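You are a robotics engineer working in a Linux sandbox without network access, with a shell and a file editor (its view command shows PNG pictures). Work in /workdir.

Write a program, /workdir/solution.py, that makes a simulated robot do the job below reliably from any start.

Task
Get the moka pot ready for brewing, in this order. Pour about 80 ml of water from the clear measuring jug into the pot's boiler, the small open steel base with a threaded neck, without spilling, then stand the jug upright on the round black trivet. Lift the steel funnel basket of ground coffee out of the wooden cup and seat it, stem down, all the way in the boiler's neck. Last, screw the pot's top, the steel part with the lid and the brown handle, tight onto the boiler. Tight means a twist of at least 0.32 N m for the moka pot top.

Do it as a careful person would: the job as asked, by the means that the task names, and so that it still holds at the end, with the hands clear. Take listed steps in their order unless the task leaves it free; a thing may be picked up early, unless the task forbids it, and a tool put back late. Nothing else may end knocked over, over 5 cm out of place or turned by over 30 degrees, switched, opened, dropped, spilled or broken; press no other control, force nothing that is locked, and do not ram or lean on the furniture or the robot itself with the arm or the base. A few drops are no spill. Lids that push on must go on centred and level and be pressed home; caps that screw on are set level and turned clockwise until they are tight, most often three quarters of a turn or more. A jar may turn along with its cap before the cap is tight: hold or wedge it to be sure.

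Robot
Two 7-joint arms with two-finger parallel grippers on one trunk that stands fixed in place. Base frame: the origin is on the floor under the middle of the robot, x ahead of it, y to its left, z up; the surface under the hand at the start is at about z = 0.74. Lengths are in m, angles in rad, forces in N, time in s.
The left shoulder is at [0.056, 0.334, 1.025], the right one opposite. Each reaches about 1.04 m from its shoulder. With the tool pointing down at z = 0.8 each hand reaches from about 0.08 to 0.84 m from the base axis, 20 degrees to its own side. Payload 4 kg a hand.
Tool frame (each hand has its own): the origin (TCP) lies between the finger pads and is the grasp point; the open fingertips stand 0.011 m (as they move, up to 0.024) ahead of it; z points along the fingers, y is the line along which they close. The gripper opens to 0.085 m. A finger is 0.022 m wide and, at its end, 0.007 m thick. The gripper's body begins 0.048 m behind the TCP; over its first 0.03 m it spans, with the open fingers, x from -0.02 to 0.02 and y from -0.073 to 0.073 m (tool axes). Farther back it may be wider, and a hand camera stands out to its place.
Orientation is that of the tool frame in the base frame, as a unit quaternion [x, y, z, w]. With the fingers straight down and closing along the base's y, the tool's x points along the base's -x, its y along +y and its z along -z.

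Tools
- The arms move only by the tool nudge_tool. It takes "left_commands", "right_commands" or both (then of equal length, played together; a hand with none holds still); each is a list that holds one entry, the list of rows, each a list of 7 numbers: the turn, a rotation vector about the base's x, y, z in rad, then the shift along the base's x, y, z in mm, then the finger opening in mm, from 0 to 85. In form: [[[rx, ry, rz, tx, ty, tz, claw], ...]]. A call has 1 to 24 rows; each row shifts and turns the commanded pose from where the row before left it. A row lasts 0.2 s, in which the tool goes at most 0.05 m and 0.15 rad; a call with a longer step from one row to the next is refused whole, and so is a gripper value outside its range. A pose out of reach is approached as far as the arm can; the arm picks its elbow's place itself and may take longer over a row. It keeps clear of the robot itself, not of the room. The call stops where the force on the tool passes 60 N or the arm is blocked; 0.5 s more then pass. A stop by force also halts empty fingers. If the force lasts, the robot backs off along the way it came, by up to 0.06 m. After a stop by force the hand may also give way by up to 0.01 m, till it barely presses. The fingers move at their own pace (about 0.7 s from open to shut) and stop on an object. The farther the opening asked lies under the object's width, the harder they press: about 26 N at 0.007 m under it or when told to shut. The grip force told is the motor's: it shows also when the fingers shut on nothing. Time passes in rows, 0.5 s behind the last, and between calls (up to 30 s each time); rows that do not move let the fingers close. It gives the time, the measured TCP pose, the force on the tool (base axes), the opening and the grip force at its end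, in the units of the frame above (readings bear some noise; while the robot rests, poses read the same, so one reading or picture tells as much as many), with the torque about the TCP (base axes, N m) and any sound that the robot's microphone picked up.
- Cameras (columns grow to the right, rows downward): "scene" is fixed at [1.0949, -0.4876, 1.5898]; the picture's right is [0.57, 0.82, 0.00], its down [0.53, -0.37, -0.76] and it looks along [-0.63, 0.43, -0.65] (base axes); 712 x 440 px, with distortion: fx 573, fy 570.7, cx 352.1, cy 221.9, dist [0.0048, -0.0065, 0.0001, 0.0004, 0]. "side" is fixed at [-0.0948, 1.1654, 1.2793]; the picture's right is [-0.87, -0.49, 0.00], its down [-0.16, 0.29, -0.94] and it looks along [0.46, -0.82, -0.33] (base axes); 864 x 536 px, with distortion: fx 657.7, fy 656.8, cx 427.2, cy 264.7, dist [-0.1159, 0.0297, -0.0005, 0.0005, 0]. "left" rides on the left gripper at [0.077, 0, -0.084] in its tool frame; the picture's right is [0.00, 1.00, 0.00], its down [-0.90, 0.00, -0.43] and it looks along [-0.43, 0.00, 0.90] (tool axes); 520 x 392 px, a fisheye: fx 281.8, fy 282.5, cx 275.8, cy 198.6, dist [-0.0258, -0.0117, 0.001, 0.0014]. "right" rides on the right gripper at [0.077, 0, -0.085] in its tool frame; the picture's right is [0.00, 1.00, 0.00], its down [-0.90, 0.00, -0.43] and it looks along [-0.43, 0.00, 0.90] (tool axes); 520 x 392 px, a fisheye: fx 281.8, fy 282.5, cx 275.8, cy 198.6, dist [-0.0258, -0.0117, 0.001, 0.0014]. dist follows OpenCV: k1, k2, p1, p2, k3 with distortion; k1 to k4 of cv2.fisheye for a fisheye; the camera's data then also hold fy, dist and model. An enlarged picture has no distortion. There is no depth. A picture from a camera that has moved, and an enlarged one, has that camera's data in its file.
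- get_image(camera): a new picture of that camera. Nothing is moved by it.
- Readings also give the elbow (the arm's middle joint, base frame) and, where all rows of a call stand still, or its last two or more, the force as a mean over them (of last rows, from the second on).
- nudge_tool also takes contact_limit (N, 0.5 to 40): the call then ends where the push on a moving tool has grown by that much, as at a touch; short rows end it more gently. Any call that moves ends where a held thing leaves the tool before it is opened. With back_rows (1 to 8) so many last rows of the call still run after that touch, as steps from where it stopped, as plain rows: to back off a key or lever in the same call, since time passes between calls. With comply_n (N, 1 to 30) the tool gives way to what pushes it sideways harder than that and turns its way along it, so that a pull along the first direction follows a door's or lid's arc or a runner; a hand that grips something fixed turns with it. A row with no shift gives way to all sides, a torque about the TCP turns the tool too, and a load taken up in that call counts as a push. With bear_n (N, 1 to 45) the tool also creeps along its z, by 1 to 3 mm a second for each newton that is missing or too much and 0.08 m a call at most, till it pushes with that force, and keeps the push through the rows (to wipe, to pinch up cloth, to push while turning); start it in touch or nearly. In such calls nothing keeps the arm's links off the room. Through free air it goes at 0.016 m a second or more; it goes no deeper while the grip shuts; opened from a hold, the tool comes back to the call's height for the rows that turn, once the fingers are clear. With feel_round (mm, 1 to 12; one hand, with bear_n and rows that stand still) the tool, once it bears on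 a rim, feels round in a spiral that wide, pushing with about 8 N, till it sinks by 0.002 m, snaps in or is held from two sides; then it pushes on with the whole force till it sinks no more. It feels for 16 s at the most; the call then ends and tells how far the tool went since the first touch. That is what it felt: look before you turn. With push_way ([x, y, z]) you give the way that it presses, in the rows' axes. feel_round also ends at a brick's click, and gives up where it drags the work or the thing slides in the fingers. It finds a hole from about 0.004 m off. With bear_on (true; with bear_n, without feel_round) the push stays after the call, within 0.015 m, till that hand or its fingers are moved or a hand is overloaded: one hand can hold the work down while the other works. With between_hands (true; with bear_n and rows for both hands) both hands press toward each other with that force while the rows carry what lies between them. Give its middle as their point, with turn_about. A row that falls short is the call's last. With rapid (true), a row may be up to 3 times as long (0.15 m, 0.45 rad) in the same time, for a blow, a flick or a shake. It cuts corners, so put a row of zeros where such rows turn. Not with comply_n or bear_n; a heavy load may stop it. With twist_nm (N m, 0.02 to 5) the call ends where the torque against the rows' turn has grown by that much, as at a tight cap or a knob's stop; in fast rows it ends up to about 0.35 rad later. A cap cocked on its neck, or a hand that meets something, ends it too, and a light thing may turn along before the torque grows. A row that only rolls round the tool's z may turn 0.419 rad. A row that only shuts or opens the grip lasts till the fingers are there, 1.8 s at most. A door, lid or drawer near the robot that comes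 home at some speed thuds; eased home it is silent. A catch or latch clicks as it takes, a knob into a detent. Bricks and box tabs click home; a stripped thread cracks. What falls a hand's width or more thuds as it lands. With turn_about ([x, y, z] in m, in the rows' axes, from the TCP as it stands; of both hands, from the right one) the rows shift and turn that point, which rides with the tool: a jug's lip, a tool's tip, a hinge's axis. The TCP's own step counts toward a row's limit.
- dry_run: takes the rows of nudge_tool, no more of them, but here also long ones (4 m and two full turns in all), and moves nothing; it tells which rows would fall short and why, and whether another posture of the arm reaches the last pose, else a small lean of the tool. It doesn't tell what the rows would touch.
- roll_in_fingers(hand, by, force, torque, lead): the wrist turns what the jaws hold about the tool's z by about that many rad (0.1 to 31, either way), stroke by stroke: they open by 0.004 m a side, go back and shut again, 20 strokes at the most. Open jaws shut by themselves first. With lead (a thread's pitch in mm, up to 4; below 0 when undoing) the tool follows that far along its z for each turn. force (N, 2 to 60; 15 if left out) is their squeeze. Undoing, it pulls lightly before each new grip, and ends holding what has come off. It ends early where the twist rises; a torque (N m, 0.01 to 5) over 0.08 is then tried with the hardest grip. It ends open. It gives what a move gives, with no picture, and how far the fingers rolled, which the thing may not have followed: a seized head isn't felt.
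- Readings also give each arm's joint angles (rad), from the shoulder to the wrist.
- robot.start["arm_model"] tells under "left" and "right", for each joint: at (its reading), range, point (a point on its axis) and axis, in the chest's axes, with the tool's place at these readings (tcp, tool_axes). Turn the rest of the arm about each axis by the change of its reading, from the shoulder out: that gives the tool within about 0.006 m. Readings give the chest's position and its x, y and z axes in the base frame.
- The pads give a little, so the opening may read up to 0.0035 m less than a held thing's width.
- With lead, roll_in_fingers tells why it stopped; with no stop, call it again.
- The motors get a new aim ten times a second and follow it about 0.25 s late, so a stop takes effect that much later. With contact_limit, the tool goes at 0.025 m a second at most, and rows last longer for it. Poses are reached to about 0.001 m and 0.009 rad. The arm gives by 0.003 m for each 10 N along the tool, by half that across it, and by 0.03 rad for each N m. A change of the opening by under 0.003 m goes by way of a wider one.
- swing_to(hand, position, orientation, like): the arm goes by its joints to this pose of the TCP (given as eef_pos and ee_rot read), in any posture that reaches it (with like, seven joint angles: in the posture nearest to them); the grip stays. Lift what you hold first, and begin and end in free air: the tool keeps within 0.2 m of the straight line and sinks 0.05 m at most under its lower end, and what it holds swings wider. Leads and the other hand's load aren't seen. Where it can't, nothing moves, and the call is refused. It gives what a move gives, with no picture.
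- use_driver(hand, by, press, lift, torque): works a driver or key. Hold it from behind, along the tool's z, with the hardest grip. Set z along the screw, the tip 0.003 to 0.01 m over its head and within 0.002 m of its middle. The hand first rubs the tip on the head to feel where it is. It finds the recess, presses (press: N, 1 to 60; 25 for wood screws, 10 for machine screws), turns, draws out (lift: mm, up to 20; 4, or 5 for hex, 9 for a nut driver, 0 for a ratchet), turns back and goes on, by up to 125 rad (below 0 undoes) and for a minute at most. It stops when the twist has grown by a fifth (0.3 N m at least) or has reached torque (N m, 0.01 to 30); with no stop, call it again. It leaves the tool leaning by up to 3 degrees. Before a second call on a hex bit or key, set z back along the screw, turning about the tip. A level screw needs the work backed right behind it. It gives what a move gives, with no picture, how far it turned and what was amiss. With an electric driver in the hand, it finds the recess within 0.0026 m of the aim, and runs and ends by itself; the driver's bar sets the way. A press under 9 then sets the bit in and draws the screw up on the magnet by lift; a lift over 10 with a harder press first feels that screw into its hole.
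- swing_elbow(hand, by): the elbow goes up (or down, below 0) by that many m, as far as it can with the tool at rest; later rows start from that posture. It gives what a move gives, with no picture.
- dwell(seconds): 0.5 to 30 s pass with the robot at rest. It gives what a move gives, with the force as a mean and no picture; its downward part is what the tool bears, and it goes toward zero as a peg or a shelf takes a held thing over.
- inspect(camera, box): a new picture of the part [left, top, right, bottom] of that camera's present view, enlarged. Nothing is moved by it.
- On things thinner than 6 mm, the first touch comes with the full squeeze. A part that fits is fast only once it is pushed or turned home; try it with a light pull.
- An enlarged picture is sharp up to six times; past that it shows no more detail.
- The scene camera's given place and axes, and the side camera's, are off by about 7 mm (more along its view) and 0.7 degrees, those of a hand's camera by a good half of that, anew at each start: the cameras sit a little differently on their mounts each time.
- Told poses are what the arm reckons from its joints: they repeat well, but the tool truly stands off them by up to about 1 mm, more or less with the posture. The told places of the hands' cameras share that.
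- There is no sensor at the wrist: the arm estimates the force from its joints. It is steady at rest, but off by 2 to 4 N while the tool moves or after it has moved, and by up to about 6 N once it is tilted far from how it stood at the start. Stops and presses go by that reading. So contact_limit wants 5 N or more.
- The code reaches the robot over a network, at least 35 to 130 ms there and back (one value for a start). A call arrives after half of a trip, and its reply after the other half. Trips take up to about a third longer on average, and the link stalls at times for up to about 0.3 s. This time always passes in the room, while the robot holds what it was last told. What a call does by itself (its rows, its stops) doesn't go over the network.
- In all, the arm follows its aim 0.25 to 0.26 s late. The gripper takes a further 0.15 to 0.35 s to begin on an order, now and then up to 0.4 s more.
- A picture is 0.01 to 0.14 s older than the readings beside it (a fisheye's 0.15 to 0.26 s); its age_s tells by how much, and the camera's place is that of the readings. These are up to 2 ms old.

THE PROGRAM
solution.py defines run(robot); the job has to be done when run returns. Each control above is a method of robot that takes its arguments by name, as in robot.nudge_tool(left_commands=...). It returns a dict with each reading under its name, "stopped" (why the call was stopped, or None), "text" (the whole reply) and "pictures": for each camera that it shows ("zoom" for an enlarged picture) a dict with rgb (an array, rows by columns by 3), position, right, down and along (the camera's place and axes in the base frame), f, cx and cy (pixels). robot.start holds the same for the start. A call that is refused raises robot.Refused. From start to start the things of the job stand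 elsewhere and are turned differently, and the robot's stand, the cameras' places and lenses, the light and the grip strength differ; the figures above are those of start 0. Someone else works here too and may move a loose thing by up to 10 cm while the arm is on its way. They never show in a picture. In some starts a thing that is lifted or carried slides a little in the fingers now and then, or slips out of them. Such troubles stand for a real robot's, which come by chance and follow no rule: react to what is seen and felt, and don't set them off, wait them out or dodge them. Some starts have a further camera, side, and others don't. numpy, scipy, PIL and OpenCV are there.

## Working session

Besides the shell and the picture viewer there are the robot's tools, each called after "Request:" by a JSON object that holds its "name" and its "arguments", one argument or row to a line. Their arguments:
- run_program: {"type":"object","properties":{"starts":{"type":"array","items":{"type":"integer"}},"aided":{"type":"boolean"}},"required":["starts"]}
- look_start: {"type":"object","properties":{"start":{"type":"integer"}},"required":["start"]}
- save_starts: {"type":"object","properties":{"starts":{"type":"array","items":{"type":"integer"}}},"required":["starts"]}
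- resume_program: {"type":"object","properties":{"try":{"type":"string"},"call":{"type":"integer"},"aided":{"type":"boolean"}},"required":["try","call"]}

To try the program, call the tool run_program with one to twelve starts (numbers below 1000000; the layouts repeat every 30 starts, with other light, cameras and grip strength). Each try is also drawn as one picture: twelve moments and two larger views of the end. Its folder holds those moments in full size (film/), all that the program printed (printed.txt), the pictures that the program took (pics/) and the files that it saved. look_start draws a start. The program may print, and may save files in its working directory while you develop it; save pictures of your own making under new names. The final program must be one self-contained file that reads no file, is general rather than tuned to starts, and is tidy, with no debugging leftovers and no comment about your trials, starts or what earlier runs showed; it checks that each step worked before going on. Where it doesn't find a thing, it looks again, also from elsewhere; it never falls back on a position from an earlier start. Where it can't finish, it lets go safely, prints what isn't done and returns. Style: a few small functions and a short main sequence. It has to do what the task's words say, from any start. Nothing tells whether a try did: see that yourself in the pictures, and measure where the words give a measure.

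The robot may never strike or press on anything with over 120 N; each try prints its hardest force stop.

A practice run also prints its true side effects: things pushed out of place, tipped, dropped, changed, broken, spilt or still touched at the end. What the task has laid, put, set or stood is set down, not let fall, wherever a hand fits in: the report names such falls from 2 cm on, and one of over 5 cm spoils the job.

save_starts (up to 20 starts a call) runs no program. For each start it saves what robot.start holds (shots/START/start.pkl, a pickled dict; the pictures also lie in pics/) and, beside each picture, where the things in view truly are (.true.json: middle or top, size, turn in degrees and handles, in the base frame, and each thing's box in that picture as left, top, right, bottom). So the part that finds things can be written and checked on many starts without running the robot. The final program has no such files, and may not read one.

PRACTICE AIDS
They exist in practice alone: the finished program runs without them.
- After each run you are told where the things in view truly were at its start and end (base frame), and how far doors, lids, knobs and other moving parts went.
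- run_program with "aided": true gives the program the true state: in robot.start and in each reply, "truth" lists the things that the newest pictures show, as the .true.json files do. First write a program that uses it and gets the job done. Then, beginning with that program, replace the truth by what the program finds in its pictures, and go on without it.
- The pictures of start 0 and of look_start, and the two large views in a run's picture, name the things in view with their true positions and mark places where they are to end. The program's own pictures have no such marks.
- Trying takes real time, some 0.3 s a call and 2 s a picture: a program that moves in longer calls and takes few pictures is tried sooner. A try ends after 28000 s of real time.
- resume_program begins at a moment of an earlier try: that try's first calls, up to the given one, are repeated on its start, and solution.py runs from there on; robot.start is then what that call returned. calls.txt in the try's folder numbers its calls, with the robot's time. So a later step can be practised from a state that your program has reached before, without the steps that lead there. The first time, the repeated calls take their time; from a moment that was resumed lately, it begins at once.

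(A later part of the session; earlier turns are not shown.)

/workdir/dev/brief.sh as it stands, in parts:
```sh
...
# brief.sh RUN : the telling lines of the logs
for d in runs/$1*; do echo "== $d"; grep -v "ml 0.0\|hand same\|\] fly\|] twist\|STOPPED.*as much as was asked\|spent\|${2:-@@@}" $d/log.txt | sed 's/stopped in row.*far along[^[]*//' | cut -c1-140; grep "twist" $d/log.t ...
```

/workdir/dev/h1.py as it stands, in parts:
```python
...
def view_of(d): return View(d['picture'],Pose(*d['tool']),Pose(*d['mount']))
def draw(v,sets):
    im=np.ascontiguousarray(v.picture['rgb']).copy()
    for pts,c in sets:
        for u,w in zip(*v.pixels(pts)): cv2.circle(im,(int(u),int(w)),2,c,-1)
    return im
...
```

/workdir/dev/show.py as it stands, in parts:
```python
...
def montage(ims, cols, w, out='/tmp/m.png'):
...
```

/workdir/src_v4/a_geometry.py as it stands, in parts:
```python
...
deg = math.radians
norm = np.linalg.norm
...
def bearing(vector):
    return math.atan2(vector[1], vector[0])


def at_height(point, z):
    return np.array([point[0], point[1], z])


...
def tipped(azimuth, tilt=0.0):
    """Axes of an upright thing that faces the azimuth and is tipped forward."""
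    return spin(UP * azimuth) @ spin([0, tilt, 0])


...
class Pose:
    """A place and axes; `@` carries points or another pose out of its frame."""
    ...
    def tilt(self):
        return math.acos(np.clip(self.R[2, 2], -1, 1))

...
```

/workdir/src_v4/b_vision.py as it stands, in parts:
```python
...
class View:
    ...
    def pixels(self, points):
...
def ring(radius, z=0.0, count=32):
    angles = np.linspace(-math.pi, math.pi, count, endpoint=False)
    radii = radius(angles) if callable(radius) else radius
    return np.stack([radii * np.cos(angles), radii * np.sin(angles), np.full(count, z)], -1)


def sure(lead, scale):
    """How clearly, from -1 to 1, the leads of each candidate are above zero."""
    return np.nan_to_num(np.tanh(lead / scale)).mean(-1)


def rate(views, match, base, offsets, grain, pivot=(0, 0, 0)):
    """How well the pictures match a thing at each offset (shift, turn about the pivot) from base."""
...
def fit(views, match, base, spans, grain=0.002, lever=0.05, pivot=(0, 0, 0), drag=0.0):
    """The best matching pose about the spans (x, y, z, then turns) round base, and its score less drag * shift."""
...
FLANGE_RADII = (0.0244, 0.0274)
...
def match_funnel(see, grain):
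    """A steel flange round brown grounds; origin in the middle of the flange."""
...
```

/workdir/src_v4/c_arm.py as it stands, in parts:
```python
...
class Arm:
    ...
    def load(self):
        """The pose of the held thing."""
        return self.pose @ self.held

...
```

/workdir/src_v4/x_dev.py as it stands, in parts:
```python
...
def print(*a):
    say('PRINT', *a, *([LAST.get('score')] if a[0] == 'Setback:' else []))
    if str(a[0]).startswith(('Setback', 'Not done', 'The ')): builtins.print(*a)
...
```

Request:
{"name": "run_program", "arguments": {
  "starts": [312,313,314,315,316,317,318,319,320,321,304,32],
  "aided": true
}}

```text
start 312: the program ran to its end; ended at 376 s after 253 calls; force stops 0; side effects: none; picture: runs/045_start312/film.png
truly, at the start (base frame, m): measuring jug middle [0.474, -0.379, 0.812], turned -175.0 degrees; moka boiler middle [0.364, 0.095, 0.771], turned -177.0 degrees; trivet top [0.449, 0.371, 0.754], turned 167.0 degrees; coffee funnel basket middle [0.842, 0.104, 0.8], turned -33.0 degrees; moka boiler neck top [0.367, 0.095, 0.746], turned -51.0 degrees; moka pot lid middle [0.63, -0.15, 0.836], turned to -0.0 degrees (shut 0.0, open 112.0); trivet middle [0.449, 0.371, 0.747], turned 167.0 degrees; moka pot top middle [0.63, -0.131, 0.787], turned -90.0 degrees
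truly, at the end (base frame, m): measuring jug middle [0.443, 0.358, 0.827], turned -120.0 degrees; moka boiler middle [0.374, 0.106, 0.771], turned 112.0 degrees; trivet top [0.449, 0.371, 0.754], turned 167.0 degrees; coffee funnel basket middle [0.375, 0.104, 0.775], turned -62.0 degrees; moka boiler neck top [0.376, 0.103, 0.746], turned -122.0 degrees
truly, parts that move: moka pot lid turns from 0 (shut) to 112 (open) degrees: -0 at the start, -0 to -0 on the way, -0 at the end; frother switch slides from 0 (shut) to 8 (open) mm: 0 at the start, 0 to 0 on the way, 0 at the end; frother whisk turns from 0 (shut) to 360 (open) degrees: -0 at the start, -0 to -0 on the way, -0 at the end; mill crank turns from 0 (shut) to 360 (open) degrees: -0 at the start, -0 to -0 on the way, -0 at the end
The boiler holds about 77 ml of water.
The moka pot is ready.

start 313: the program ran to its end; ended at 394 s after 247 calls; force stops 0; side effects: none; picture: runs/045_start313/film.png
truly, at the start (base frame, m): measuring jug middle [0.487, -0.456, 0.812], turned -54.0 degrees; moka boiler middle [0.4, 0.042, 0.771], turned -28.0 degrees; trivet top [0.46, 0.214, 0.754], turned -109.0 degrees; coffee funnel basket middle [0.842, 0.154, 0.8], turned -33.0 degrees; moka boiler neck top [0.397, 0.044, 0.746], turned 98.0 degrees; moka pot lid middle [0.63, -0.1, 0.836], turned to -0.0 degrees (shut 0.0, open 112.0); trivet middle [0.46, 0.214, 0.747], turned -109.0 degrees; moka pot top middle [0.63, -0.081, 0.787], turned -90.0 degrees
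truly, at the end (base frame, m): measuring jug middle [0.465, 0.212, 0.827], turned -90.0 degrees; moka boiler middle [0.409, 0.054, 0.771], turned -101.0 degrees; trivet top [0.46, 0.214, 0.754], turned -109.0 degrees; coffee funnel basket middle [0.409, 0.058, 0.775], turned -63.0 degrees; moka boiler neck top [0.41, 0.058, 0.746], turned 26.0 degrees
truly, parts that move: moka pot lid turns from 0 (shut) to 112 (open) degrees: -0 at the start, -0 to -0 on the way, -0 at the end; frother switch slides from 0 (shut) to 8 (open) mm: 0 at the start, 0 to 0 on the way, 0 at the end; frother whisk turns from 0 (shut) to 360 (open) degrees: -0 at the start, -0 to -0 on the way, -0 at the end; hot plate dial turns from -170 (shut) to 0 (open) degrees: -170 at the start, -170 to -170 on the way, -170 at the end; mill crank turns from 0 (shut) to 360 (open) degrees: -0 at the start, -0 to -0 on the way, -0 at the end
The boiler holds about 81 ml of water.
The moka pot is ready.

start 314: the program ran to its end; ended at 438 s after 269 calls; force stops 0; side effects: none; picture: runs/045_start314/film.png
truly, at the start (base frame, m): measuring jug middle [0.377, -0.282, 0.812], turned -65.0 degrees; moka boiler middle [0.39, 0.105, 0.771], turned -144.0 degrees; trivet top [0.335, 0.518, 0.754], turned -92.0 degrees; coffee funnel basket middle [0.792, 0.154, 0.8], turned -33.0 degrees; moka boiler neck top [0.393, 0.107, 0.746], turned -18.0 degrees; moka pot lid middle [0.58, -0.1, 0.836], turned to -0.0 degrees (shut 0.0, open 112.0); moka pot top middle [0.58, -0.081, 0.787], turned -90.0 degrees; trivet middle [0.335, 0.518, 0.747], turned -92.0 degrees; steel measuring spoon middle [0.587, -0.283, 0.743], turned 75.0 degrees; jar lid middle [0.781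, 0.258, 0.863], turned 8.0 degrees
truly, at the end (base frame, m): measuring jug middle [0.332, 0.508, 0.827], turned -105.0 degrees; moka boiler middle [0.39, 0.105, 0.771], turned -144.0 degrees; trivet top [0.335, 0.518, 0.754], turned -92.0 degrees; coffee funnel basket middle [0.781, 0.155, 0.792], turned -33.0 degrees; moka boiler neck top [0.393, 0.107, 0.746], turned -18.0 degrees; trivet middle [0.335, 0.518, 0.747], turned -92.0 degrees
truly, parts that move: moka pot lid turns from 0 (shut) to 112 (open) degrees: -0 at the start, -0 to -0 on the way, -0 at the end; frother switch slides from 0 (shut) to 8 (open) mm: 0 at the start, 0 to 0 on the way, 0 at the end; frother whisk turns from 0 (shut) to 360 (open) degrees: -0 at the start, -0 to -0 on the way, -0 at the end; mill crank turns from 0 (shut) to 360 (open) degrees: -0 at the start, -0 to -0 on the way, -0 at the end
The boiler holds about 83 ml of water.
Setback: the right hand does not get where it should (the way is out of reach)
Setback: the right hand does not get where it should (stopped in row 7 (right hand): the held thing left the tool; the commanded pose is now the measured one)
Setback: could not find the funnel
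Setback: could not find the funnel
Setback: could not find the funnel
Not done: seating the funnel in the boiler, screwing the top on

start 315: the program ran to its end; ended at 385 s after 253 calls; force stops 0; side effects: none; picture: runs/045_start315/film.png
truly, at the start (base frame, m): measuring jug middle [0.448, -0.453, 0.812], turned 25.0 degrees; moka boiler middle [0.379, -0.076, 0.771], turned 69.0 degrees; trivet top [0.413, 0.227, 0.754], turned 126.0 degrees; coffee funnel basket middle [0.842, 0.104, 0.8], turned -33.0 degrees; moka boiler neck top [0.378, -0.079, 0.746], turned -164.0 degrees; moka pot lid middle [0.63, -0.15, 0.836], turned to -0.0 degrees (shut 0.0, open 112.0); moka pot top middle [0.63, -0.131, 0.787], turned -90.0 degrees; steel measuring spoon middle [0.637, -0.333, 0.743], turned 75.0 degrees; trivet middle [0.413, 0.227, 0.747], turned 126.0 degrees; teaspoon middle [0.695, -0.44, 0.747], turned -80.0 degrees; tall tumbler middle [0.81, -0.31, 0.798], turned -90.0 degrees; frother switch middle [0.625, -0.56, 0.769], slid to 0.0 (shut 0.0, open 0.008); battery milk frother middle [0.625, -0.549, 0.753], turned -90.0 degrees
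truly, at the end (base frame, m): measuring jug middle [0.415, 0.21, 0.827], turned -91.0 degrees; moka boiler middle [0.39, -0.073, 0.771], turned 0.0 degrees; trivet top [0.413, 0.227, 0.754], turned 126.0 degrees; coffee funnel basket middle [0.386, -0.073, 0.775], turned -69.0 degrees; moka boiler neck top [0.387, -0.073, 0.746], turned 127.0 degrees
truly, parts that move: moka pot lid turns from 0 (shut) to 112 (open) degrees: -0 at the start, -0 to -0 on the way, -0 at the end; frother switch slides from 0 (shut) to 8 (open) mm: 0 at the start, 0 to 0 on the way, 0 at the end; frother whisk turns from 0 (shut) to 360 (open) degrees: -0 at the start, -0 to -0 on the way, -0 at the end; mill crank turns from 0 (shut) to 360 (open) degrees: -0 at the start, -0 to -0 on the way, -0 at the end
The boiler holds about 84 ml of water.
The moka pot is ready.

start 316: the program ran to its end; ended at 404 s after 260 calls; force stops 0; side effects: none; picture: runs/045_start316/film.png
truly, at the start (base frame, m): measuring jug middle [0.463, -0.327, 0.812], turned 178.0 degrees; moka boiler middle [0.539, 0.064, 0.771], turned 128.0 degrees; trivet top [0.58, 0.424, 0.754], turned -78.0 degrees; coffee funnel basket middle [0.842, 0.104, 0.8], turned -33.0 degrees; moka boiler neck top [0.541, 0.062, 0.746], turned -106.0 degrees; moka pot lid middle [0.63, -0.15, 0.836], turned to -0.0 degrees (shut 0.0, open 112.0); moka pot top middle [0.63, -0.131, 0.787], turned -90.0 degrees; jar lid middle [0.831, 0.208, 0.863], turned 8.0 degrees; trivet middle [0.58, 0.424, 0.747], turned -78.0 degrees; coffee bean jar middle [0.831, 0.208, 0.805], turned 8.0 degrees; steel measuring spoon middle [0.637, -0.333, 0.743], turned 75.0 degrees; wooden grounds cup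 middle [0.837, 0.101, 0.778], turned -70.0 degrees
truly, at the end (base frame, m): measuring jug middle [0.57, 0.413, 0.827], turned -125.0 degrees; moka boiler middle [0.548, 0.073, 0.771], turned 62.0 degrees; trivet top [0.58, 0.424, 0.754], turned -78.0 degrees; coffee funnel basket middle [0.546, 0.069, 0.775], turned -74.0 degrees; moka boiler neck top [0.546, 0.07, 0.746], turned -171.0 degrees
truly, parts that move: moka pot lid turns from 0 (shut) to 112 (open) degrees: -0 at the start, -0 to -0 on the way, -0 at the end; frother switch slides from 0 (shut) to 8 (open) mm: 0 at the start, 0 to 0 on the way, 0 at the end; frother whisk turns from 0 (shut) to 360 (open) degrees: -0 at the start, -0 to -0 on the way, -0 at the end; mill crank turns from 0 (shut) to 360 (open) degrees: -0 at the start, -0 to -0 on the way, -0 at the end
The boiler holds about 84 ml of water.
The moka pot is ready.

start 317: the program ran to its end; ended at 383 s after 257 calls; force stops 0; side effects: none; picture: runs/045_start317/film.png
truly, at the start (base frame, m): measuring jug middle [0.396, -0.262, 0.812], turned -7.0 degrees; moka boiler middle [0.435, -0.11, 0.771], turned -105.0 degrees; trivet top [0.436, 0.477, 0.754], turned 32.0 degrees; coffee funnel basket middle [0.792, 0.054, 0.8], turned -33.0 degrees; moka boiler neck top [0.436, -0.107, 0.746], turned 21.0 degrees; moka pot lid middle [0.58, -0.2, 0.836], turned to -0.0 degrees (shut 0.0, open 112.0); moka pot top middle [0.58, -0.181, 0.787], turned -90.0 degrees; jar lid middle [0.781, 0.158, 0.863], turned 8.0 degrees; steel measuring spoon middle [0.587, -0.383, 0.743], turned 75.0 degrees; coffee bean jar middle [0.781, 0.158, 0.805], turned 8.0 degrees; tall tumbler middle [0.76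, -0.36, 0.798], turned -90.0 degrees; wooden grounds cup middle [0.787, 0.051, 0.778], turned -70.0 degrees; teaspoon middle [0.645, -0.49, 0.747], turned -80.0 degrees; trivet middle [0.436, 0.477, 0.747], turned 32.0 degrees; espresso cup middle [0.73, -0.47, 0.768], turned -120.0 degrees; battery milk frother middle [0.575, -0.599, 0.753], turned -90.0 degrees
truly, at the end (base frame, m): measuring jug middle [0.432, 0.467, 0.827], turned -116.0 degrees; moka boiler middle [0.439, -0.102, 0.771], turned -173.0 degrees; trivet top [0.436, 0.477, 0.754], turned 32.0 degrees; coffee funnel basket middle [0.442, -0.102, 0.775], turned -84.0 degrees; moka boiler neck top [0.442, -0.101, 0.746], turned -47.0 degrees
truly, parts that move: moka pot lid turns from 0 (shut) to 112 (open) degrees: -0 at the start, -0 to -0 on the way, -0 at the end; frother switch slides from 0 (shut) to 8 (open) mm: 0 at the start, 0 to 0 on the way, 0 at the end; frother whisk turns from 0 (shut) to 360 (open) degrees: -0 at the start, -0 to -0 on the way, -0 at the end; mill crank turns from 0 (shut) to 360 (open) degrees: -0 at the start, -0 to -0 on the way, -0 at the end
The boiler holds about 82 ml of water.
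The moka pot is ready.

start 318: the program ran to its end; ended at 379 s after 256 calls; force stops 0; side effects: none; picture: runs/045_start318/film.png
truly, at the start (base frame, m): measuring jug middle [0.326, -0.367, 0.812], turned 77.0 degrees; moka boiler middle [0.308, -0.15, 0.771], turned 5.0 degrees; trivet top [0.342, 0.202, 0.754], turned -112.0 degrees; coffee funnel basket middle [0.792, 0.054, 0.8], turned -33.0 degrees; moka boiler neck top [0.305, -0.15, 0.746], turned 132.0 degrees; moka pot lid middle [0.58, -0.2, 0.836], turned to -0.0 degrees (shut 0.0, open 112.0); trivet middle [0.342, 0.202, 0.747], turned -112.0 degrees; steel measuring spoon middle [0.587, -0.383, 0.743], turned 75.0 degrees; moka pot top middle [0.58, -0.181, 0.787], turned -90.0 degrees; jar lid middle [0.781, 0.158, 0.863], turned 8.0 degrees; frother switch middle [0.575, -0.61, 0.769], slid to 0.0 (shut 0.0, open 0.008); battery milk frother middle [0.575, -0.599, 0.753], turned -90.0 degrees; teaspoon middle [0.645, -0.49, 0.747], turned -80.0 degrees
truly, at the end (base frame, m): measuring jug middle [0.346, 0.184, 0.827], turned -85.0 degrees; moka boiler middle [0.314, -0.15, 0.771], turned -46.0 degrees; trivet top [0.342, 0.202, 0.754], turned -112.0 degrees; coffee funnel basket middle [0.312, -0.148, 0.775], turned -44.0 degrees; moka boiler neck top [0.312, -0.147, 0.746], turned 81.0 degrees
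truly, parts that move: moka pot lid turns from 0 (shut) to 112 (open) degrees: -0 at the start, -0 to -0 on the way, -0 at the end; frother switch slides from 0 (shut) to 8 (open) mm: 0 at the start, 0 to 0 on the way, 0 at the end; frother whisk turns from 0 (shut) to 360 (open) degrees: -0 at the start, -0 to -0 on the way, -0 at the end; mill crank turns from 0 (shut) to 360 (open) degrees: -0 at the start, -0 to -0 on the way, -0 at the end
The boiler holds about 78 ml of water.
The moka pot is ready.

start 319: the program ran to its end; ended at 399 s after 268 calls; force stops 0; side effects: none; picture: runs/045_start319/film.png
truly, at the start (base frame, m): measuring jug middle [0.382, -0.485, 0.812], turned 129.0 degrees; moka boiler middle [0.409, -0.054, 0.771], turned 134.0 degrees; trivet top [0.356, 0.273, 0.754], turned -38.0 degrees; coffee funnel basket middle [0.792, 0.054, 0.8], turned -33.0 degrees; moka boiler neck top [0.411, -0.056, 0.746], turned -99.0 degrees; moka pot lid middle [0.58, -0.2, 0.836], turned to -0.0 degrees (shut 0.0, open 112.0); moka pot top middle [0.58, -0.181, 0.787], turned -90.0 degrees; jar lid middle [0.781, 0.158, 0.863], turned 8.0 degrees; trivet middle [0.356, 0.273, 0.747], turned -38.0 degrees
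truly, at the end (base frame, m): measuring jug middle [0.36, 0.257, 0.827], turned -80.0 degrees; moka boiler middle [0.415, -0.048, 0.771], turned 88.0 degrees; trivet top [0.356, 0.273, 0.754], turned -38.0 degrees; coffee funnel basket middle [0.416, -0.051, 0.775], turned -47.0 degrees; moka boiler neck top [0.415, -0.051, 0.746], turned -145.0 degrees
truly, parts that move: moka pot lid turns from 0 (shut) to 112 (open) degrees: -0 at the start, -0 to -0 on the way, -0 at the end; frother switch slides from 0 (shut) to 8 (open) mm: 0 at the start, 0 to 0 on the way, 0 at the end; frother whisk turns from 0 (shut) to 360 (open) degrees: -0 at the start, -0 to -0 on the way, -0 at the end; mill crank turns from 0 (shut) to 360 (open) degrees: -0 at the start, -0 to -0 on the way, -0 at the end
The boiler holds about 80 ml of water.
The moka pot is ready.

start 320: the program ran to its end; ended at 405 s after 263 calls; force stops 0; side effects: none; picture: runs/045_start320/film.png
truly, at the start (base frame, m): measuring jug middle [0.412, -0.278, 0.812], turned -10.0 degrees; moka boiler middle [0.417, -0.015, 0.771], turned -4.0 degrees; trivet top [0.35, 0.446, 0.754], turned -87.0 degrees; coffee funnel basket middle [0.792, 0.104, 0.8], turned -33.0 degrees; moka boiler neck top [0.414, -0.015, 0.746], turned 123.0 degrees; moka pot lid middle [0.58, -0.15, 0.836], turned to -0.0 degrees (shut 0.0, open 112.0); moka pot top middle [0.58, -0.131, 0.787], turned -90.0 degrees; steel measuring spoon middle [0.587, -0.333, 0.743], turned 75.0 degrees; trivet middle [0.35, 0.446, 0.747], turned -87.0 degrees; jar lid middle [0.781, 0.208, 0.863], turned 8.0 degrees
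truly, at the end (base frame, m): measuring jug middle [0.349, 0.429, 0.827], turned -101.0 degrees; moka boiler middle [0.425, -0.01, 0.771], turned -52.0 degrees; trivet top [0.35, 0.446, 0.754], turned -87.0 degrees; coffee funnel basket middle [0.423, -0.007, 0.775], turned -64.0 degrees; moka boiler neck top [0.423, -0.007, 0.746], turned 75.0 degrees
truly, parts that move: moka pot lid turns from 0 (shut) to 112 (open) degrees: -0 at the start, -0 to -0 on the way, -0 at the end; frother switch slides from 0 (shut) to 8 (open) mm: 0 at the start, 0 to 0 on the way, 0 at the end; frother whisk turns from 0 (shut) to 360 (open) degrees: -0 at the start, -0 to -0 on the way, -0 at the end; mill crank turns from 0 (shut) to 360 (open) degrees: -0 at the start, -0 to -0 on the way, -0 at the end
The boiler holds about 83 ml of water.
The moka pot is ready.

start 321: the program ran to its end; ended at 433 s after 283 calls; force stops 0; side effects: none; picture: runs/045_start321/film.png
truly, at the start (base frame, m): measuring jug middle [0.363, -0.308, 0.812], turned 8.0 degrees; moka boiler middle [0.368, -0.063, 0.771], turned 41.0 degrees; trivet top [0.43, 0.327, 0.754], turned 173.0 degrees; coffee funnel basket middle [0.792, 0.054, 0.8], turned -33.0 degrees; moka boiler neck top [0.366, -0.065, 0.746], turned 168.0 degrees; moka pot lid middle [0.58, -0.2, 0.836], turned to -0.0 degrees (shut 0.0, open 112.0); trivet middle [0.43, 0.327, 0.747], turned 173.0 degrees; jar lid middle [0.781, 0.158, 0.863], turned 8.0 degrees; moka pot top middle [0.58, -0.181, 0.787], turned -90.0 degrees; coffee bean jar middle [0.781, 0.158, 0.805], turned 8.0 degrees
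truly, at the end (base frame, m): measuring jug middle [0.428, 0.312, 0.827], turned -110.0 degrees; moka boiler middle [0.383, -0.054, 0.771], turned -30.0 degrees; trivet top [0.43, 0.327, 0.754], turned 173.0 degrees; coffee funnel basket middle [0.38, -0.052, 0.775], turned -78.0 degrees; moka boiler neck top [0.38, -0.053, 0.746], turned 97.0 degrees
truly, parts that move: moka pot lid turns from 0 (shut) to 112 (open) degrees: -0 at the start, -0 to -0 on the way, -0 at the end; frother switch slides from 0 (shut) to 8 (open) mm: 0 at the start, 0 to 0 on the way, 0 at the end; frother whisk turns from 0 (shut) to 360 (open) degrees: -0 at the start, -0 to -0 on the way, -0 at the end; mill crank turns from 0 (shut) to 360 (open) degrees: -0 at the start, -0 to -0 on the way, -0 at the end
The boiler holds about 77 ml of water.
Setback: the funnel does not go into the boiler's neck
The moka pot is ready.

start 304: the program ran to its end; ended at 364 s after 247 calls; force stops 0; side effects: none; picture: runs/045_start304/film.png
truly, at the start (base frame, m): measuring jug middle [0.378, -0.146, 0.812], turned 171.0 degrees; moka boiler middle [0.32, 0.078, 0.771], turned 41.0 degrees; trivet top [0.317, 0.404, 0.754], turned 149.0 degrees; coffee funnel basket middle [0.742, 0.104, 0.8], turned -33.0 degrees; moka boiler neck top [0.318, 0.076, 0.746], turned 168.0 degrees; moka pot lid middle [0.53, -0.15, 0.836], turned to -0.0 degrees (shut 0.0, open 112.0); moka pot top middle [0.53, -0.131, 0.787], turned -90.0 degrees; steel measuring spoon middle [0.537, -0.332, 0.743], turned 75.0 degrees; jar lid middle [0.731, 0.208, 0.863], turned 8.0 degrees; trivet middle [0.317, 0.404, 0.747], turned 149.0 degrees; tall tumbler middle [0.71, -0.31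, 0.798], turned -90.0 degrees; coffee bean jar middle [0.731, 0.208, 0.805], turned 8.0 degrees
truly, at the end (base frame, m): measuring jug middle [0.32, 0.388, 0.827], turned -90.0 degrees; moka boiler middle [0.328, 0.084, 0.771], turned -25.0 degrees; trivet top [0.317, 0.404, 0.754], turned 149.0 degrees; coffee funnel basket middle [0.325, 0.086, 0.775], turned -50.0 degrees; moka boiler neck top [0.325, 0.086, 0.746], turned 102.0 degrees; frother switch middle [0.525, -0.56, 0.769], slid to 0.0 (shut 0.0, open 0.008)
truly, parts that move: moka pot lid turns from 0 (shut) to 112 (open) degrees: -0 at the start, -0 to -0 on the way, -0 at the end; frother switch slides from 0 (shut) to 8 (open) mm: 0 at the start, 0 to 0 on the way, 0 at the end; frother whisk turns from 0 (shut) to 360 (open) degrees: -0 at the start, -0 to -0 on the way, -0 at the end; mill crank turns from 0 (shut) to 360 (open) degrees: -0 at the start, -0 to -0 on the way, -0 at the end
The boiler holds about 84 ml of water.
The moka pot is ready.

start 32: the program ran to its end; ended at 438 s after 250 calls; force stops 0; side effects: none; picture: runs/045_start32/film.png
truly, at the start (base frame, m): measuring jug middle [0.444, -0.148, 0.812], turned -172.0 degrees; moka boiler middle [0.535, 0.122, 0.771], turned -100.0 degrees; trivet top [0.393, 0.114, 0.754], turned -93.0 degrees; coffee funnel basket middle [0.842, 0.104, 0.8], turned -33.0 degrees; moka boiler neck top [0.536, 0.125, 0.746], turned 26.0 degrees; moka pot lid middle [0.63, -0.15, 0.836], turned to -0.0 degrees (shut 0.0, open 112.0); moka pot top middle [0.63, -0.131, 0.787], turned -90.0 degrees; trivet middle [0.393, 0.114, 0.747], turned -93.0 degrees
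truly, at the end (base frame, m): measuring jug middle [0.381, 0.096, 0.827], turned -91.0 degrees; moka boiler middle [0.535, 0.122, 0.771], turned -100.0 degrees; trivet top [0.393, 0.114, 0.754], turned -93.0 degrees; coffee funnel basket middle [0.839, 0.108, 0.792], turned -13.0 degrees; moka boiler neck top [0.536, 0.125, 0.746], turned 27.0 degrees
truly, parts that move: moka pot lid turns from 0 (shut) to 112 (open) degrees: -0 at the start, -0 to -0 on the way, -0 at the end; frother whisk turns from 0 (shut) to 360 (open) degrees: -0 at the start, -0 to -0 on the way, -0 at the end; mill crank turns from 0 (shut) to 360 (open) degrees: -0 at the start, -0 to -0 on the way, -0 at the end
The boiler holds about 84 ml of water.
Setback: the right hand does not get where it should (stopped in row 6 (right hand): the held thing left the tool; the commanded pose is now the measured one)
Setback: could not find the funnel
Setback: could not find the funnel
Setback: could not find the funnel
Not done: seating the funnel in the boiler, screwing the top on
```

```bash
cd /workdir; for s in 314 32; do echo "== $s"; sed -n '/confirm r funnel True.*\|XX/,$p' runs/045_start$s/log.txt | awk '/==== step/{n++} {print}' | grep -B8 -A3 "left the tool\|out of reach" | cut -c1-190 | head -34; done; grep -h "SINK" runs/045*/log.txt | cut -c1-110 | head -60
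```

```text
== 314
[172] confirm r funnel True [0.52, 0.87, 0.87] err [ 0. -2.  0.] -1 [0.797 0.155]
[174] confirm r jar True [0.86] err [-2.1 -6.6  0. ] 0 [0.779 0.251]
[175] PRINT Setback: the right hand does not get where it should (the way is out of reach) None
[182] fly r [] [0.778 0.115 0.927] strain 0.64 [ 0.3  1.   0.   1.   1.8 -0.7 -1.4] [ 0.3  1.  -0.1  1.1  1.9 -0.6 -1.4] t 250.8
[183] confirm r funnel True [0.5, 0.84, 0.84] err [0.8 0.1 0. ] 0 [0.798 0.157]
[185] confirm r jar True [0.89] err [ 0.3 -2.4  0. ] 0 [0.781 0.256]
[187] fly r [] [0.79  0.149 0.861] strain 0.48 [ 0.5  1.2  0.   1.2  0.7 -0.6 -0.5] [ 0.4  1.2 -0.1  1.2  0.7 -0.5 -0.4] t 254.0
[188] sure funnel 0.86 [-0.5 -0.7  0.2]
[192] funnel in hand 0.8 [-4.3  0.4 12.5] [ 0.985  0.073 -0.157] tilt 11.4 true 12 err [ 0.4  0.2 -0.9]
[194]   ! STOPPED right nudge_tool stopped in row 7 (right hand): the held thing left the tool
[194]   at [314.5  42.7  98.5] [-2.  4.  1.] [-0.07  0.01 -0.57] 0.0
[194] PRINT Setback: the right hand does not get where it should (stopped in row 7 (right hand): the held thing left the tool; the commanded pose is now the measured one) None
[200] fly r [] [ 0.29  -0.28   1.193] strain 0.71 [ 0.4 -0.4  0.   1.8  0.2  1.5 -0.4] [ 0.4 -0.4 -0.   1.8  0.1  1.5 -0.4] t 275.1
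[202] fly l [] [0.29  0.26  1.193] strain 0.72 [-0.6 -0.4  0.   1.8 -0.2  1.5  0.5] [-0.5 -0.4  0.   1.8 -0.2  1.5  0.5] t 281.7
[204] fly l [] [0.599 0.16  1.188] strain 0.55 [-0.4  0.2  0.   1.3 -0.2  1.1  0.5] [-0.4  0.2 -0.   1.3 -0.2  1.1  0.5] t 284.5
== 32
[161] confirm r funnel True [0.48, 0.87, 0.87] err [-0.8  0.7 -0. ] -1 [0.846 0.108]
[163] confirm r jar True [0.92] err [-0.2 -0.5  0. ] 0 [0.831 0.207]
[165] fly r [] [0.841 0.1   0.862] strain 0.76 [ 0.3  1.2  0.   0.9  1.8 -0.6 -1.4] [ 0.3  1.2 -0.1  0.9  1.9 -0.5 -1.4] t 249.6
[166] sure funnel 0.86 [ 0.6  0.9 -0.2]
[169]   ! STOPPED right nudge_tool stopped in row 6 (right hand): the held thing left the tool
[169]   at [310.3 -19.4  84.2] [-0. -2.  2.] [0.1  0.06 0.28] 0.0
[169] PRINT Setback: the right hand does not get where it should (stopped in row 6 (right hand): the held thing left the tool; the commanded pose is now the measured one) None
[175] fly r [] [ 0.29  -0.28   1.193] strain 0.71 [ 0.4 -0.4  0.   1.8  0.2  1.5 -0.4] [ 0.4 -0.4  0.   1.8  0.2  1.5 -0.4] t 270.8
[177] fly l [] [0.29  0.26  1.193] strain 0.72 [-0.6 -0.4  0.   1.8 -0.2  1.5  0.5] [-0.5 -0.4  0.   1.8 -0.2  1.5  0.5] t 277.4
[179] fly l [] [0.599 0.16  1.188] strain 0.55 [-0.4  0.2  0.   1.3 -0.2  1.1  0.5] [-0.5  0.2 -0.   1.3 -0.2  1.1  0.5] t 280.3
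[182] SINK True aim [-0.4 -0.3] is [ 0.8 -0.3 13.2] tilt [-1.1 -0.7]
[187] SINK True aim [-0.1 -0.4] is [ 0.8  0.2 13.4] tilt [-0.8  0. ]
[184] SINK True aim [ 0.3 -0.1] is [ 0.3  0.1 13.3] tilt [-0.6 -0.5]
[190] SINK True aim [-0.2 -0.5] is [ 0.3  0.3 13.7] tilt [-0.2 -0.3]
[181] SINK True aim [ 0.8 -0.4] is [-0.1  0.  13.6] tilt [-0.9  0.5]
[192] SINK True aim [ 0.5 -0.3] is [ 0.1 -0.3 11.7] tilt [-1.4 -0.2]
[191] SINK True aim [ 0.4 -0.1] is [ 0.3 -0.2 15.4] tilt [-0.8  0.4]
[190] SINK True aim [ 1.3 -1.4] is [ 0.2 -0.  14.5] tilt [-0.5  0.2]
[201] SINK True aim [-0.  -0.9] is [ 0.2 -0.2 14.6] tilt [-0.4 -0.4]
[180] SINK False aim [ 0.5 -0.3] is [ 0.7  0.2 18.4] tilt [ 8.  -0.2]
[184] SINK False aim [ 1.5 -0.4] is [ 0.1 -0.  17. ] tilt [-9.9 -0.2]
[188] SINK False aim [ 0.5 -0.4] is [ 0.4  0.3 17.6] tilt [ 9.8 -0.5]
[192] SINK False aim [ 1.5 -0.4] is [ 0.2 -0.2 24. ] tilt [-13.  -2.]
[196] SINK False aim [ 0.6 -0.5] is [ 0.8  0.1 17.3] tilt [14.8 -0.6]
[200] SINK False aim [ 1.6 -0.6] is [ 0.5  0.4 17.4] tilt [-8.4 -0.6]
[218] SINK True aim [ 0.3 -0.5] is [ 0.   0.8 15.7] tilt [-0.9  0. ]
```

```bash
cd /workdir; grep -h "confirm . funnel False" runs/045_start314/log.txt runs/045_start32/log.txt | cut -c1-100 | head -12; grep mount runs/037_start304/log.txt runs/037_start305/log.txt; cat dev/h1.py dev/pic.py
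```

```text
[208] confirm r funnel False [0.14, 0.31, 0.31] err [ 16. -26.   8.]  [0.802 0.132]
[231] confirm r funnel False [0.14, 0.31, 0.31] err [ 16. -26.   8.]  [0.802 0.132]
[181] confirm l funnel False [0.21, 0.34, 0.34] err [-14. -31.   8.]  [0.83 0.08]
[192] confirm r funnel False [0.33, 0.34, 0.34] err [-14. -33.   8.]  [0.83  0.078]
[205] confirm l funnel False [0.21, 0.34, 0.34] err [-14. -27.   8.]  [0.83  0.084]
[208] confirm r funnel False [0.27, 0.31, 0.31] err [-18. -35.   8.]  [0.826 0.076]
[217] confirm r funnel False [0.32, 0.34, 0.34] err [-14. -33.   8.]  [0.83  0.078]
[230] confirm l funnel False [0.21, 0.34, 0.34] err [-18. -27.   8.]  [0.826 0.084]
[233] confirm r funnel False [0.28, 0.31, 0.31] err [-18. -35.   8.]  [0.826 0.076]
[242] confirm r funnel False [0.33, 0.34, 0.34] err [-14. -33.   8.]  [0.83  0.078]
runs/037_start304/log.txt:[30] mount [-3.3 -0.1  1.8] [ 0.02 -0.2   0.09] 0.3
runs/037_start305/log.txt:[33] mount [ 1.2  2.5 -1.1] [-0.33  0.56  0.1 ] 1.0
import sys,time; sys.path.insert(0,'dev')
exec(''.join(open(f'src/{f}.py').read() for f in 'a_geometry b_vision c_arm d_find'.split()))
from show import load, montage
np.set_printoptions(precision=1,suppress=True,linewidth=200)
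def view_of(d): return View(d['picture'],Pose(*d['tool']),Pose(*d['mount']))
def draw(v,sets):
    im=np.ascontiguousarray(v.picture['rgb']).copy()
    for pts,c in sets:
        for u,w in zip(*v.pixels(pts)): cv2.circle(im,(int(u),int(w)),2,c,-1)
    return im
if __name__=='__main__':
    ims=[]
    for r in ['034_start70']:
        for d in load('runs/'+r):
            if 'top' in d:
                v=view_of(d); t=Pose(*d['top'])
                ims.append((draw(v,[(t@ring(LID_RADIUS),(255,0,0)),(t@ring(0.0092,0.0225,12),(0,255,0))]),str(d['n'])))
    print(ims[0][0].shape); montage([ims[k] for k in (0,3,4,5,6,9)],3,480)
from h1 import *
ims=[]
for a in sys.argv[3:]:
    r,ns=a.split(':'); ns=[int(n) for n in ns.split(',')]
    for d in load('runs/'+r):
        if d['n'] in ns:
            t=d['truth'].get('coffee funnel basket',{})
            ims.append((d['picture']['rgb'],f"{r[-3:]}:{d['n']} {t.get('tilt')} {t.get('centre')}"))
montage(ims,int(sys.argv[1]),int(sys.argv[2]))
```

```bash
cd /workdir; cat > dev/l1.py <<'E'
from h1 import *
np.set_printoptions(precision=4)
LYING = Pose([0.0165, 0, 0], tipped(0, deg(54)))
def match_lying(see, grain): return match_funnel(lambda p: see(LYING @ p), grain)
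ims=[]
for r,ns,cup in (('045_start314',(208,),(0.787,0.151)),('045_start32',(181,192),(0.837,0.101)),('037_start304',(56,67),(0.737,0.101)),('037_start311',(125,),(0.787,0.101))):
    for d in load('runs/'+r):
        if d['n'] in ns:
            v=view_of(d); t=time.time()
            p,s=fit([v],match_lying,Pose([*cup,0.8095]),[0.012,0.012,0,0,0,math.pi],0.003,0.03)
            f,s2=fit([v],match_funnel,p@LYING,[0.002,0.002,0.002,0.1,0.1,0],0.001,0.02)
            print(r,d['n'],round(s,2),p.p,round(math.degrees(bearing(p.R[:,0]))),round(s2,2),f.p,round(math.degrees(f.tilt()),1),d['truth']['coffee funnel basket']['centre'],round(time.time()-t,1))
            ims.append((draw(v,[(f@ring(0.0274),(255,0,0)),(at_height([*cup],0.816)+ring(0.036),(0,255,0))]),f"{r} {d['n']}"))
montage(ims,3,480)
E
python dev/l1.py
```

```text
045_start314 208 0.18 [0.8003 0.1497 0.8095] -47 0.23 [0.8142 0.141  0.8058] 51.5 [0.781, 0.155, 0.792] 0.4
045_start32 181 0.17 [0.8488 0.1117 0.8095] 67 0.2 [0.8589 0.1237 0.8061] 48.0 [0.839, 0.108, 0.792] 0.3
045_start32 192 0.33 [0.8475 0.0946 0.8095] -135 0.36 [0.8356 0.0831 0.8072] 48.3 [0.839, 0.108, 0.792] 0.4
037_start304 56 0.16 [0.7533 0.1074 0.8095] 67 0.16 [0.7596 0.1226 0.8098] 54.4 [0.742, 0.106, 0.792] 0.2
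037_start304 67 0.17 [0.7541 0.0997 0.8095] -50 0.18 [0.7647 0.0877 0.808 ] 55.4 [0.742, 0.106, 0.792] 0.2
037_start311 125 0.14 [0.8007 0.0884 0.8095] -57 0.19 [0.8124 0.0781 0.8098] 65.1 [0.787, 0.108, 0.792] 0.3
```

View /tmp/m.png

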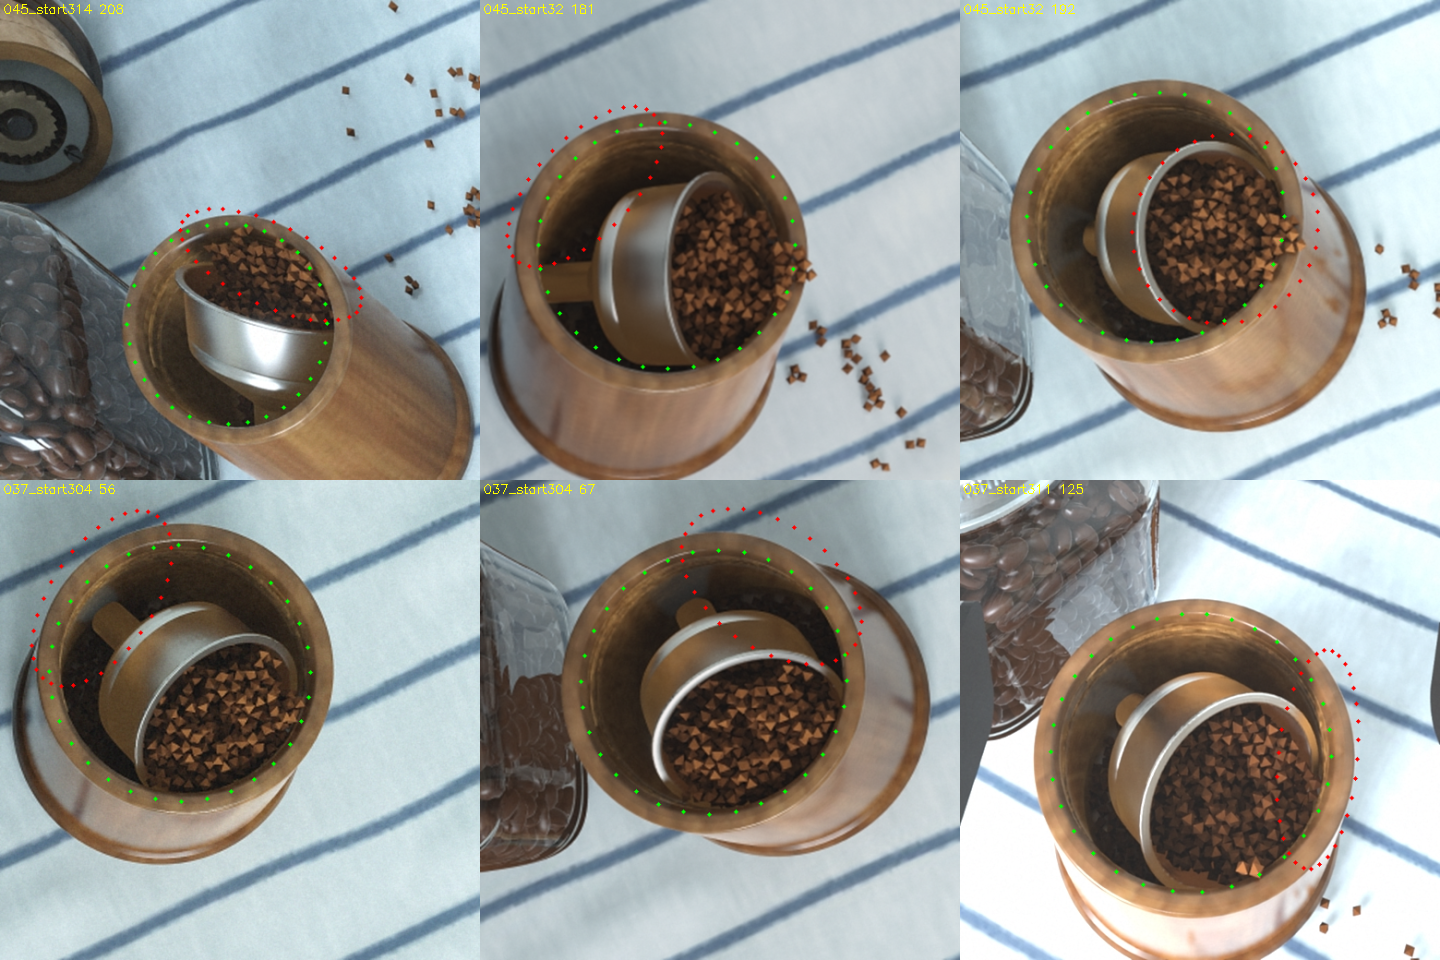

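```bash
cd /workdir; cat > dev/l1.py <<'E'
from h1 import *
np.set_printoptions(precision=4)
CUP_RIM=0.816
LYING = Pose([0.0165, 0, -0.0065], tipped(0, deg(54)))
def match_arc(see, grain):
    low, high = FLANGE_RADII
    within, band = (np.tensordot([1, -3], see(LYING @ (-ring(r, 0, 60)[17:44])), 1) for r in (low - grain, low + min(grain, 0.0015)))
    return sure(band - within, 0.7)
def match_cup(see, grain):
    return sure(see(ring(0.035 + grain))[0] - see(ring(0.035 - grain))[0], 0.4)
def match_lying(see, grain): return (match_arc(see,grain)+match_cup(see,grain))/2
ims=[]
for r,ns,cup in (('045_start314',(208,),(0.787,0.151)),('045_start32',(181,192),(0.837,0.101)),('037_start304',(56,67),(0.737,0.101)),('037_start311',(125,),(0.787,0.101)),('045_start312',range(12),(0.837,0.101)),('045_start313',range(12),(0.837,0.151))):
    for d in load('runs/'+r):
        if d['n'] in ns and 'confirm' in d['tag']:
            v=view_of(d); t=time.time()
            if norm(np.array(v.pixels(np.array([*cup,0.816])))-v.layers.shape[0]/2)>150: continue
            p,s=fit([v],match_lying,Pose([*cup,CUP_RIM]),[0.02,0.02,0,0,0,math.pi],0.002,0.02)
            f,s2=fit([v],match_arc,p,[0.002,0.002,0,0,0,0.1],0.001,0.02); s3=rate([v],match_cup,p,np.zeros((1,6)),0.0006)[0]
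            print(r,d['n'],round(s,2),p.p,round(math.degrees(bearing(p.R[:,0]))),'arc',round(s2,2),'cup',round(s3,2),f.p,round(math.degrees(bearing(f.R[:,0]))),d['truth']['coffee funnel basket']['centre'],round(time.time()-t,1))
            ims.append((draw(v,[(f@LYING@ring(0.0274),(255,0,0)),(p@ring(0.035),(0,255,0))]),f"{r} {d['n']}"))
montage(ims,4,380)
E
python dev/l1.py
```

```text
045_start314 208 0.57 [0.7854 0.1484 0.816 ] -28 arc 0.74 cup 0.47 [0.7859 0.1488 0.816 ] -29 [0.781, 0.155, 0.792] 0.2
045_start32 181 0.6 [0.8354 0.1034 0.816 ] -105 arc 0.68 cup 0.52 [0.8344 0.1037 0.816 ] -103 [0.839, 0.108, 0.792] 0.2
045_start32 192 0.7 [0.836  0.1014 0.816 ] -104 arc 0.93 cup 0.5 [0.8368 0.101  0.816 ] -105 [0.839, 0.108, 0.792] 0.2
037_start304 56 0.66 [0.7388 0.0991 0.816 ] -145 arc 0.89 cup 0.46 [0.7386 0.0996 0.816 ] -145 [0.742, 0.106, 0.792] 0.2
037_start304 67 0.72 [0.7379 0.1009 0.816 ] -146 arc 0.98 cup 0.51 [0.737  0.1021 0.816 ] -143 [0.742, 0.106, 0.792] 0.2
037_start311 125 0.67 [0.7871 0.1018 0.816 ] -87 arc 0.91 cup 0.46 [0.7883 0.1017 0.816 ] -89 [0.787, 0.108, 0.792] 0.2
```

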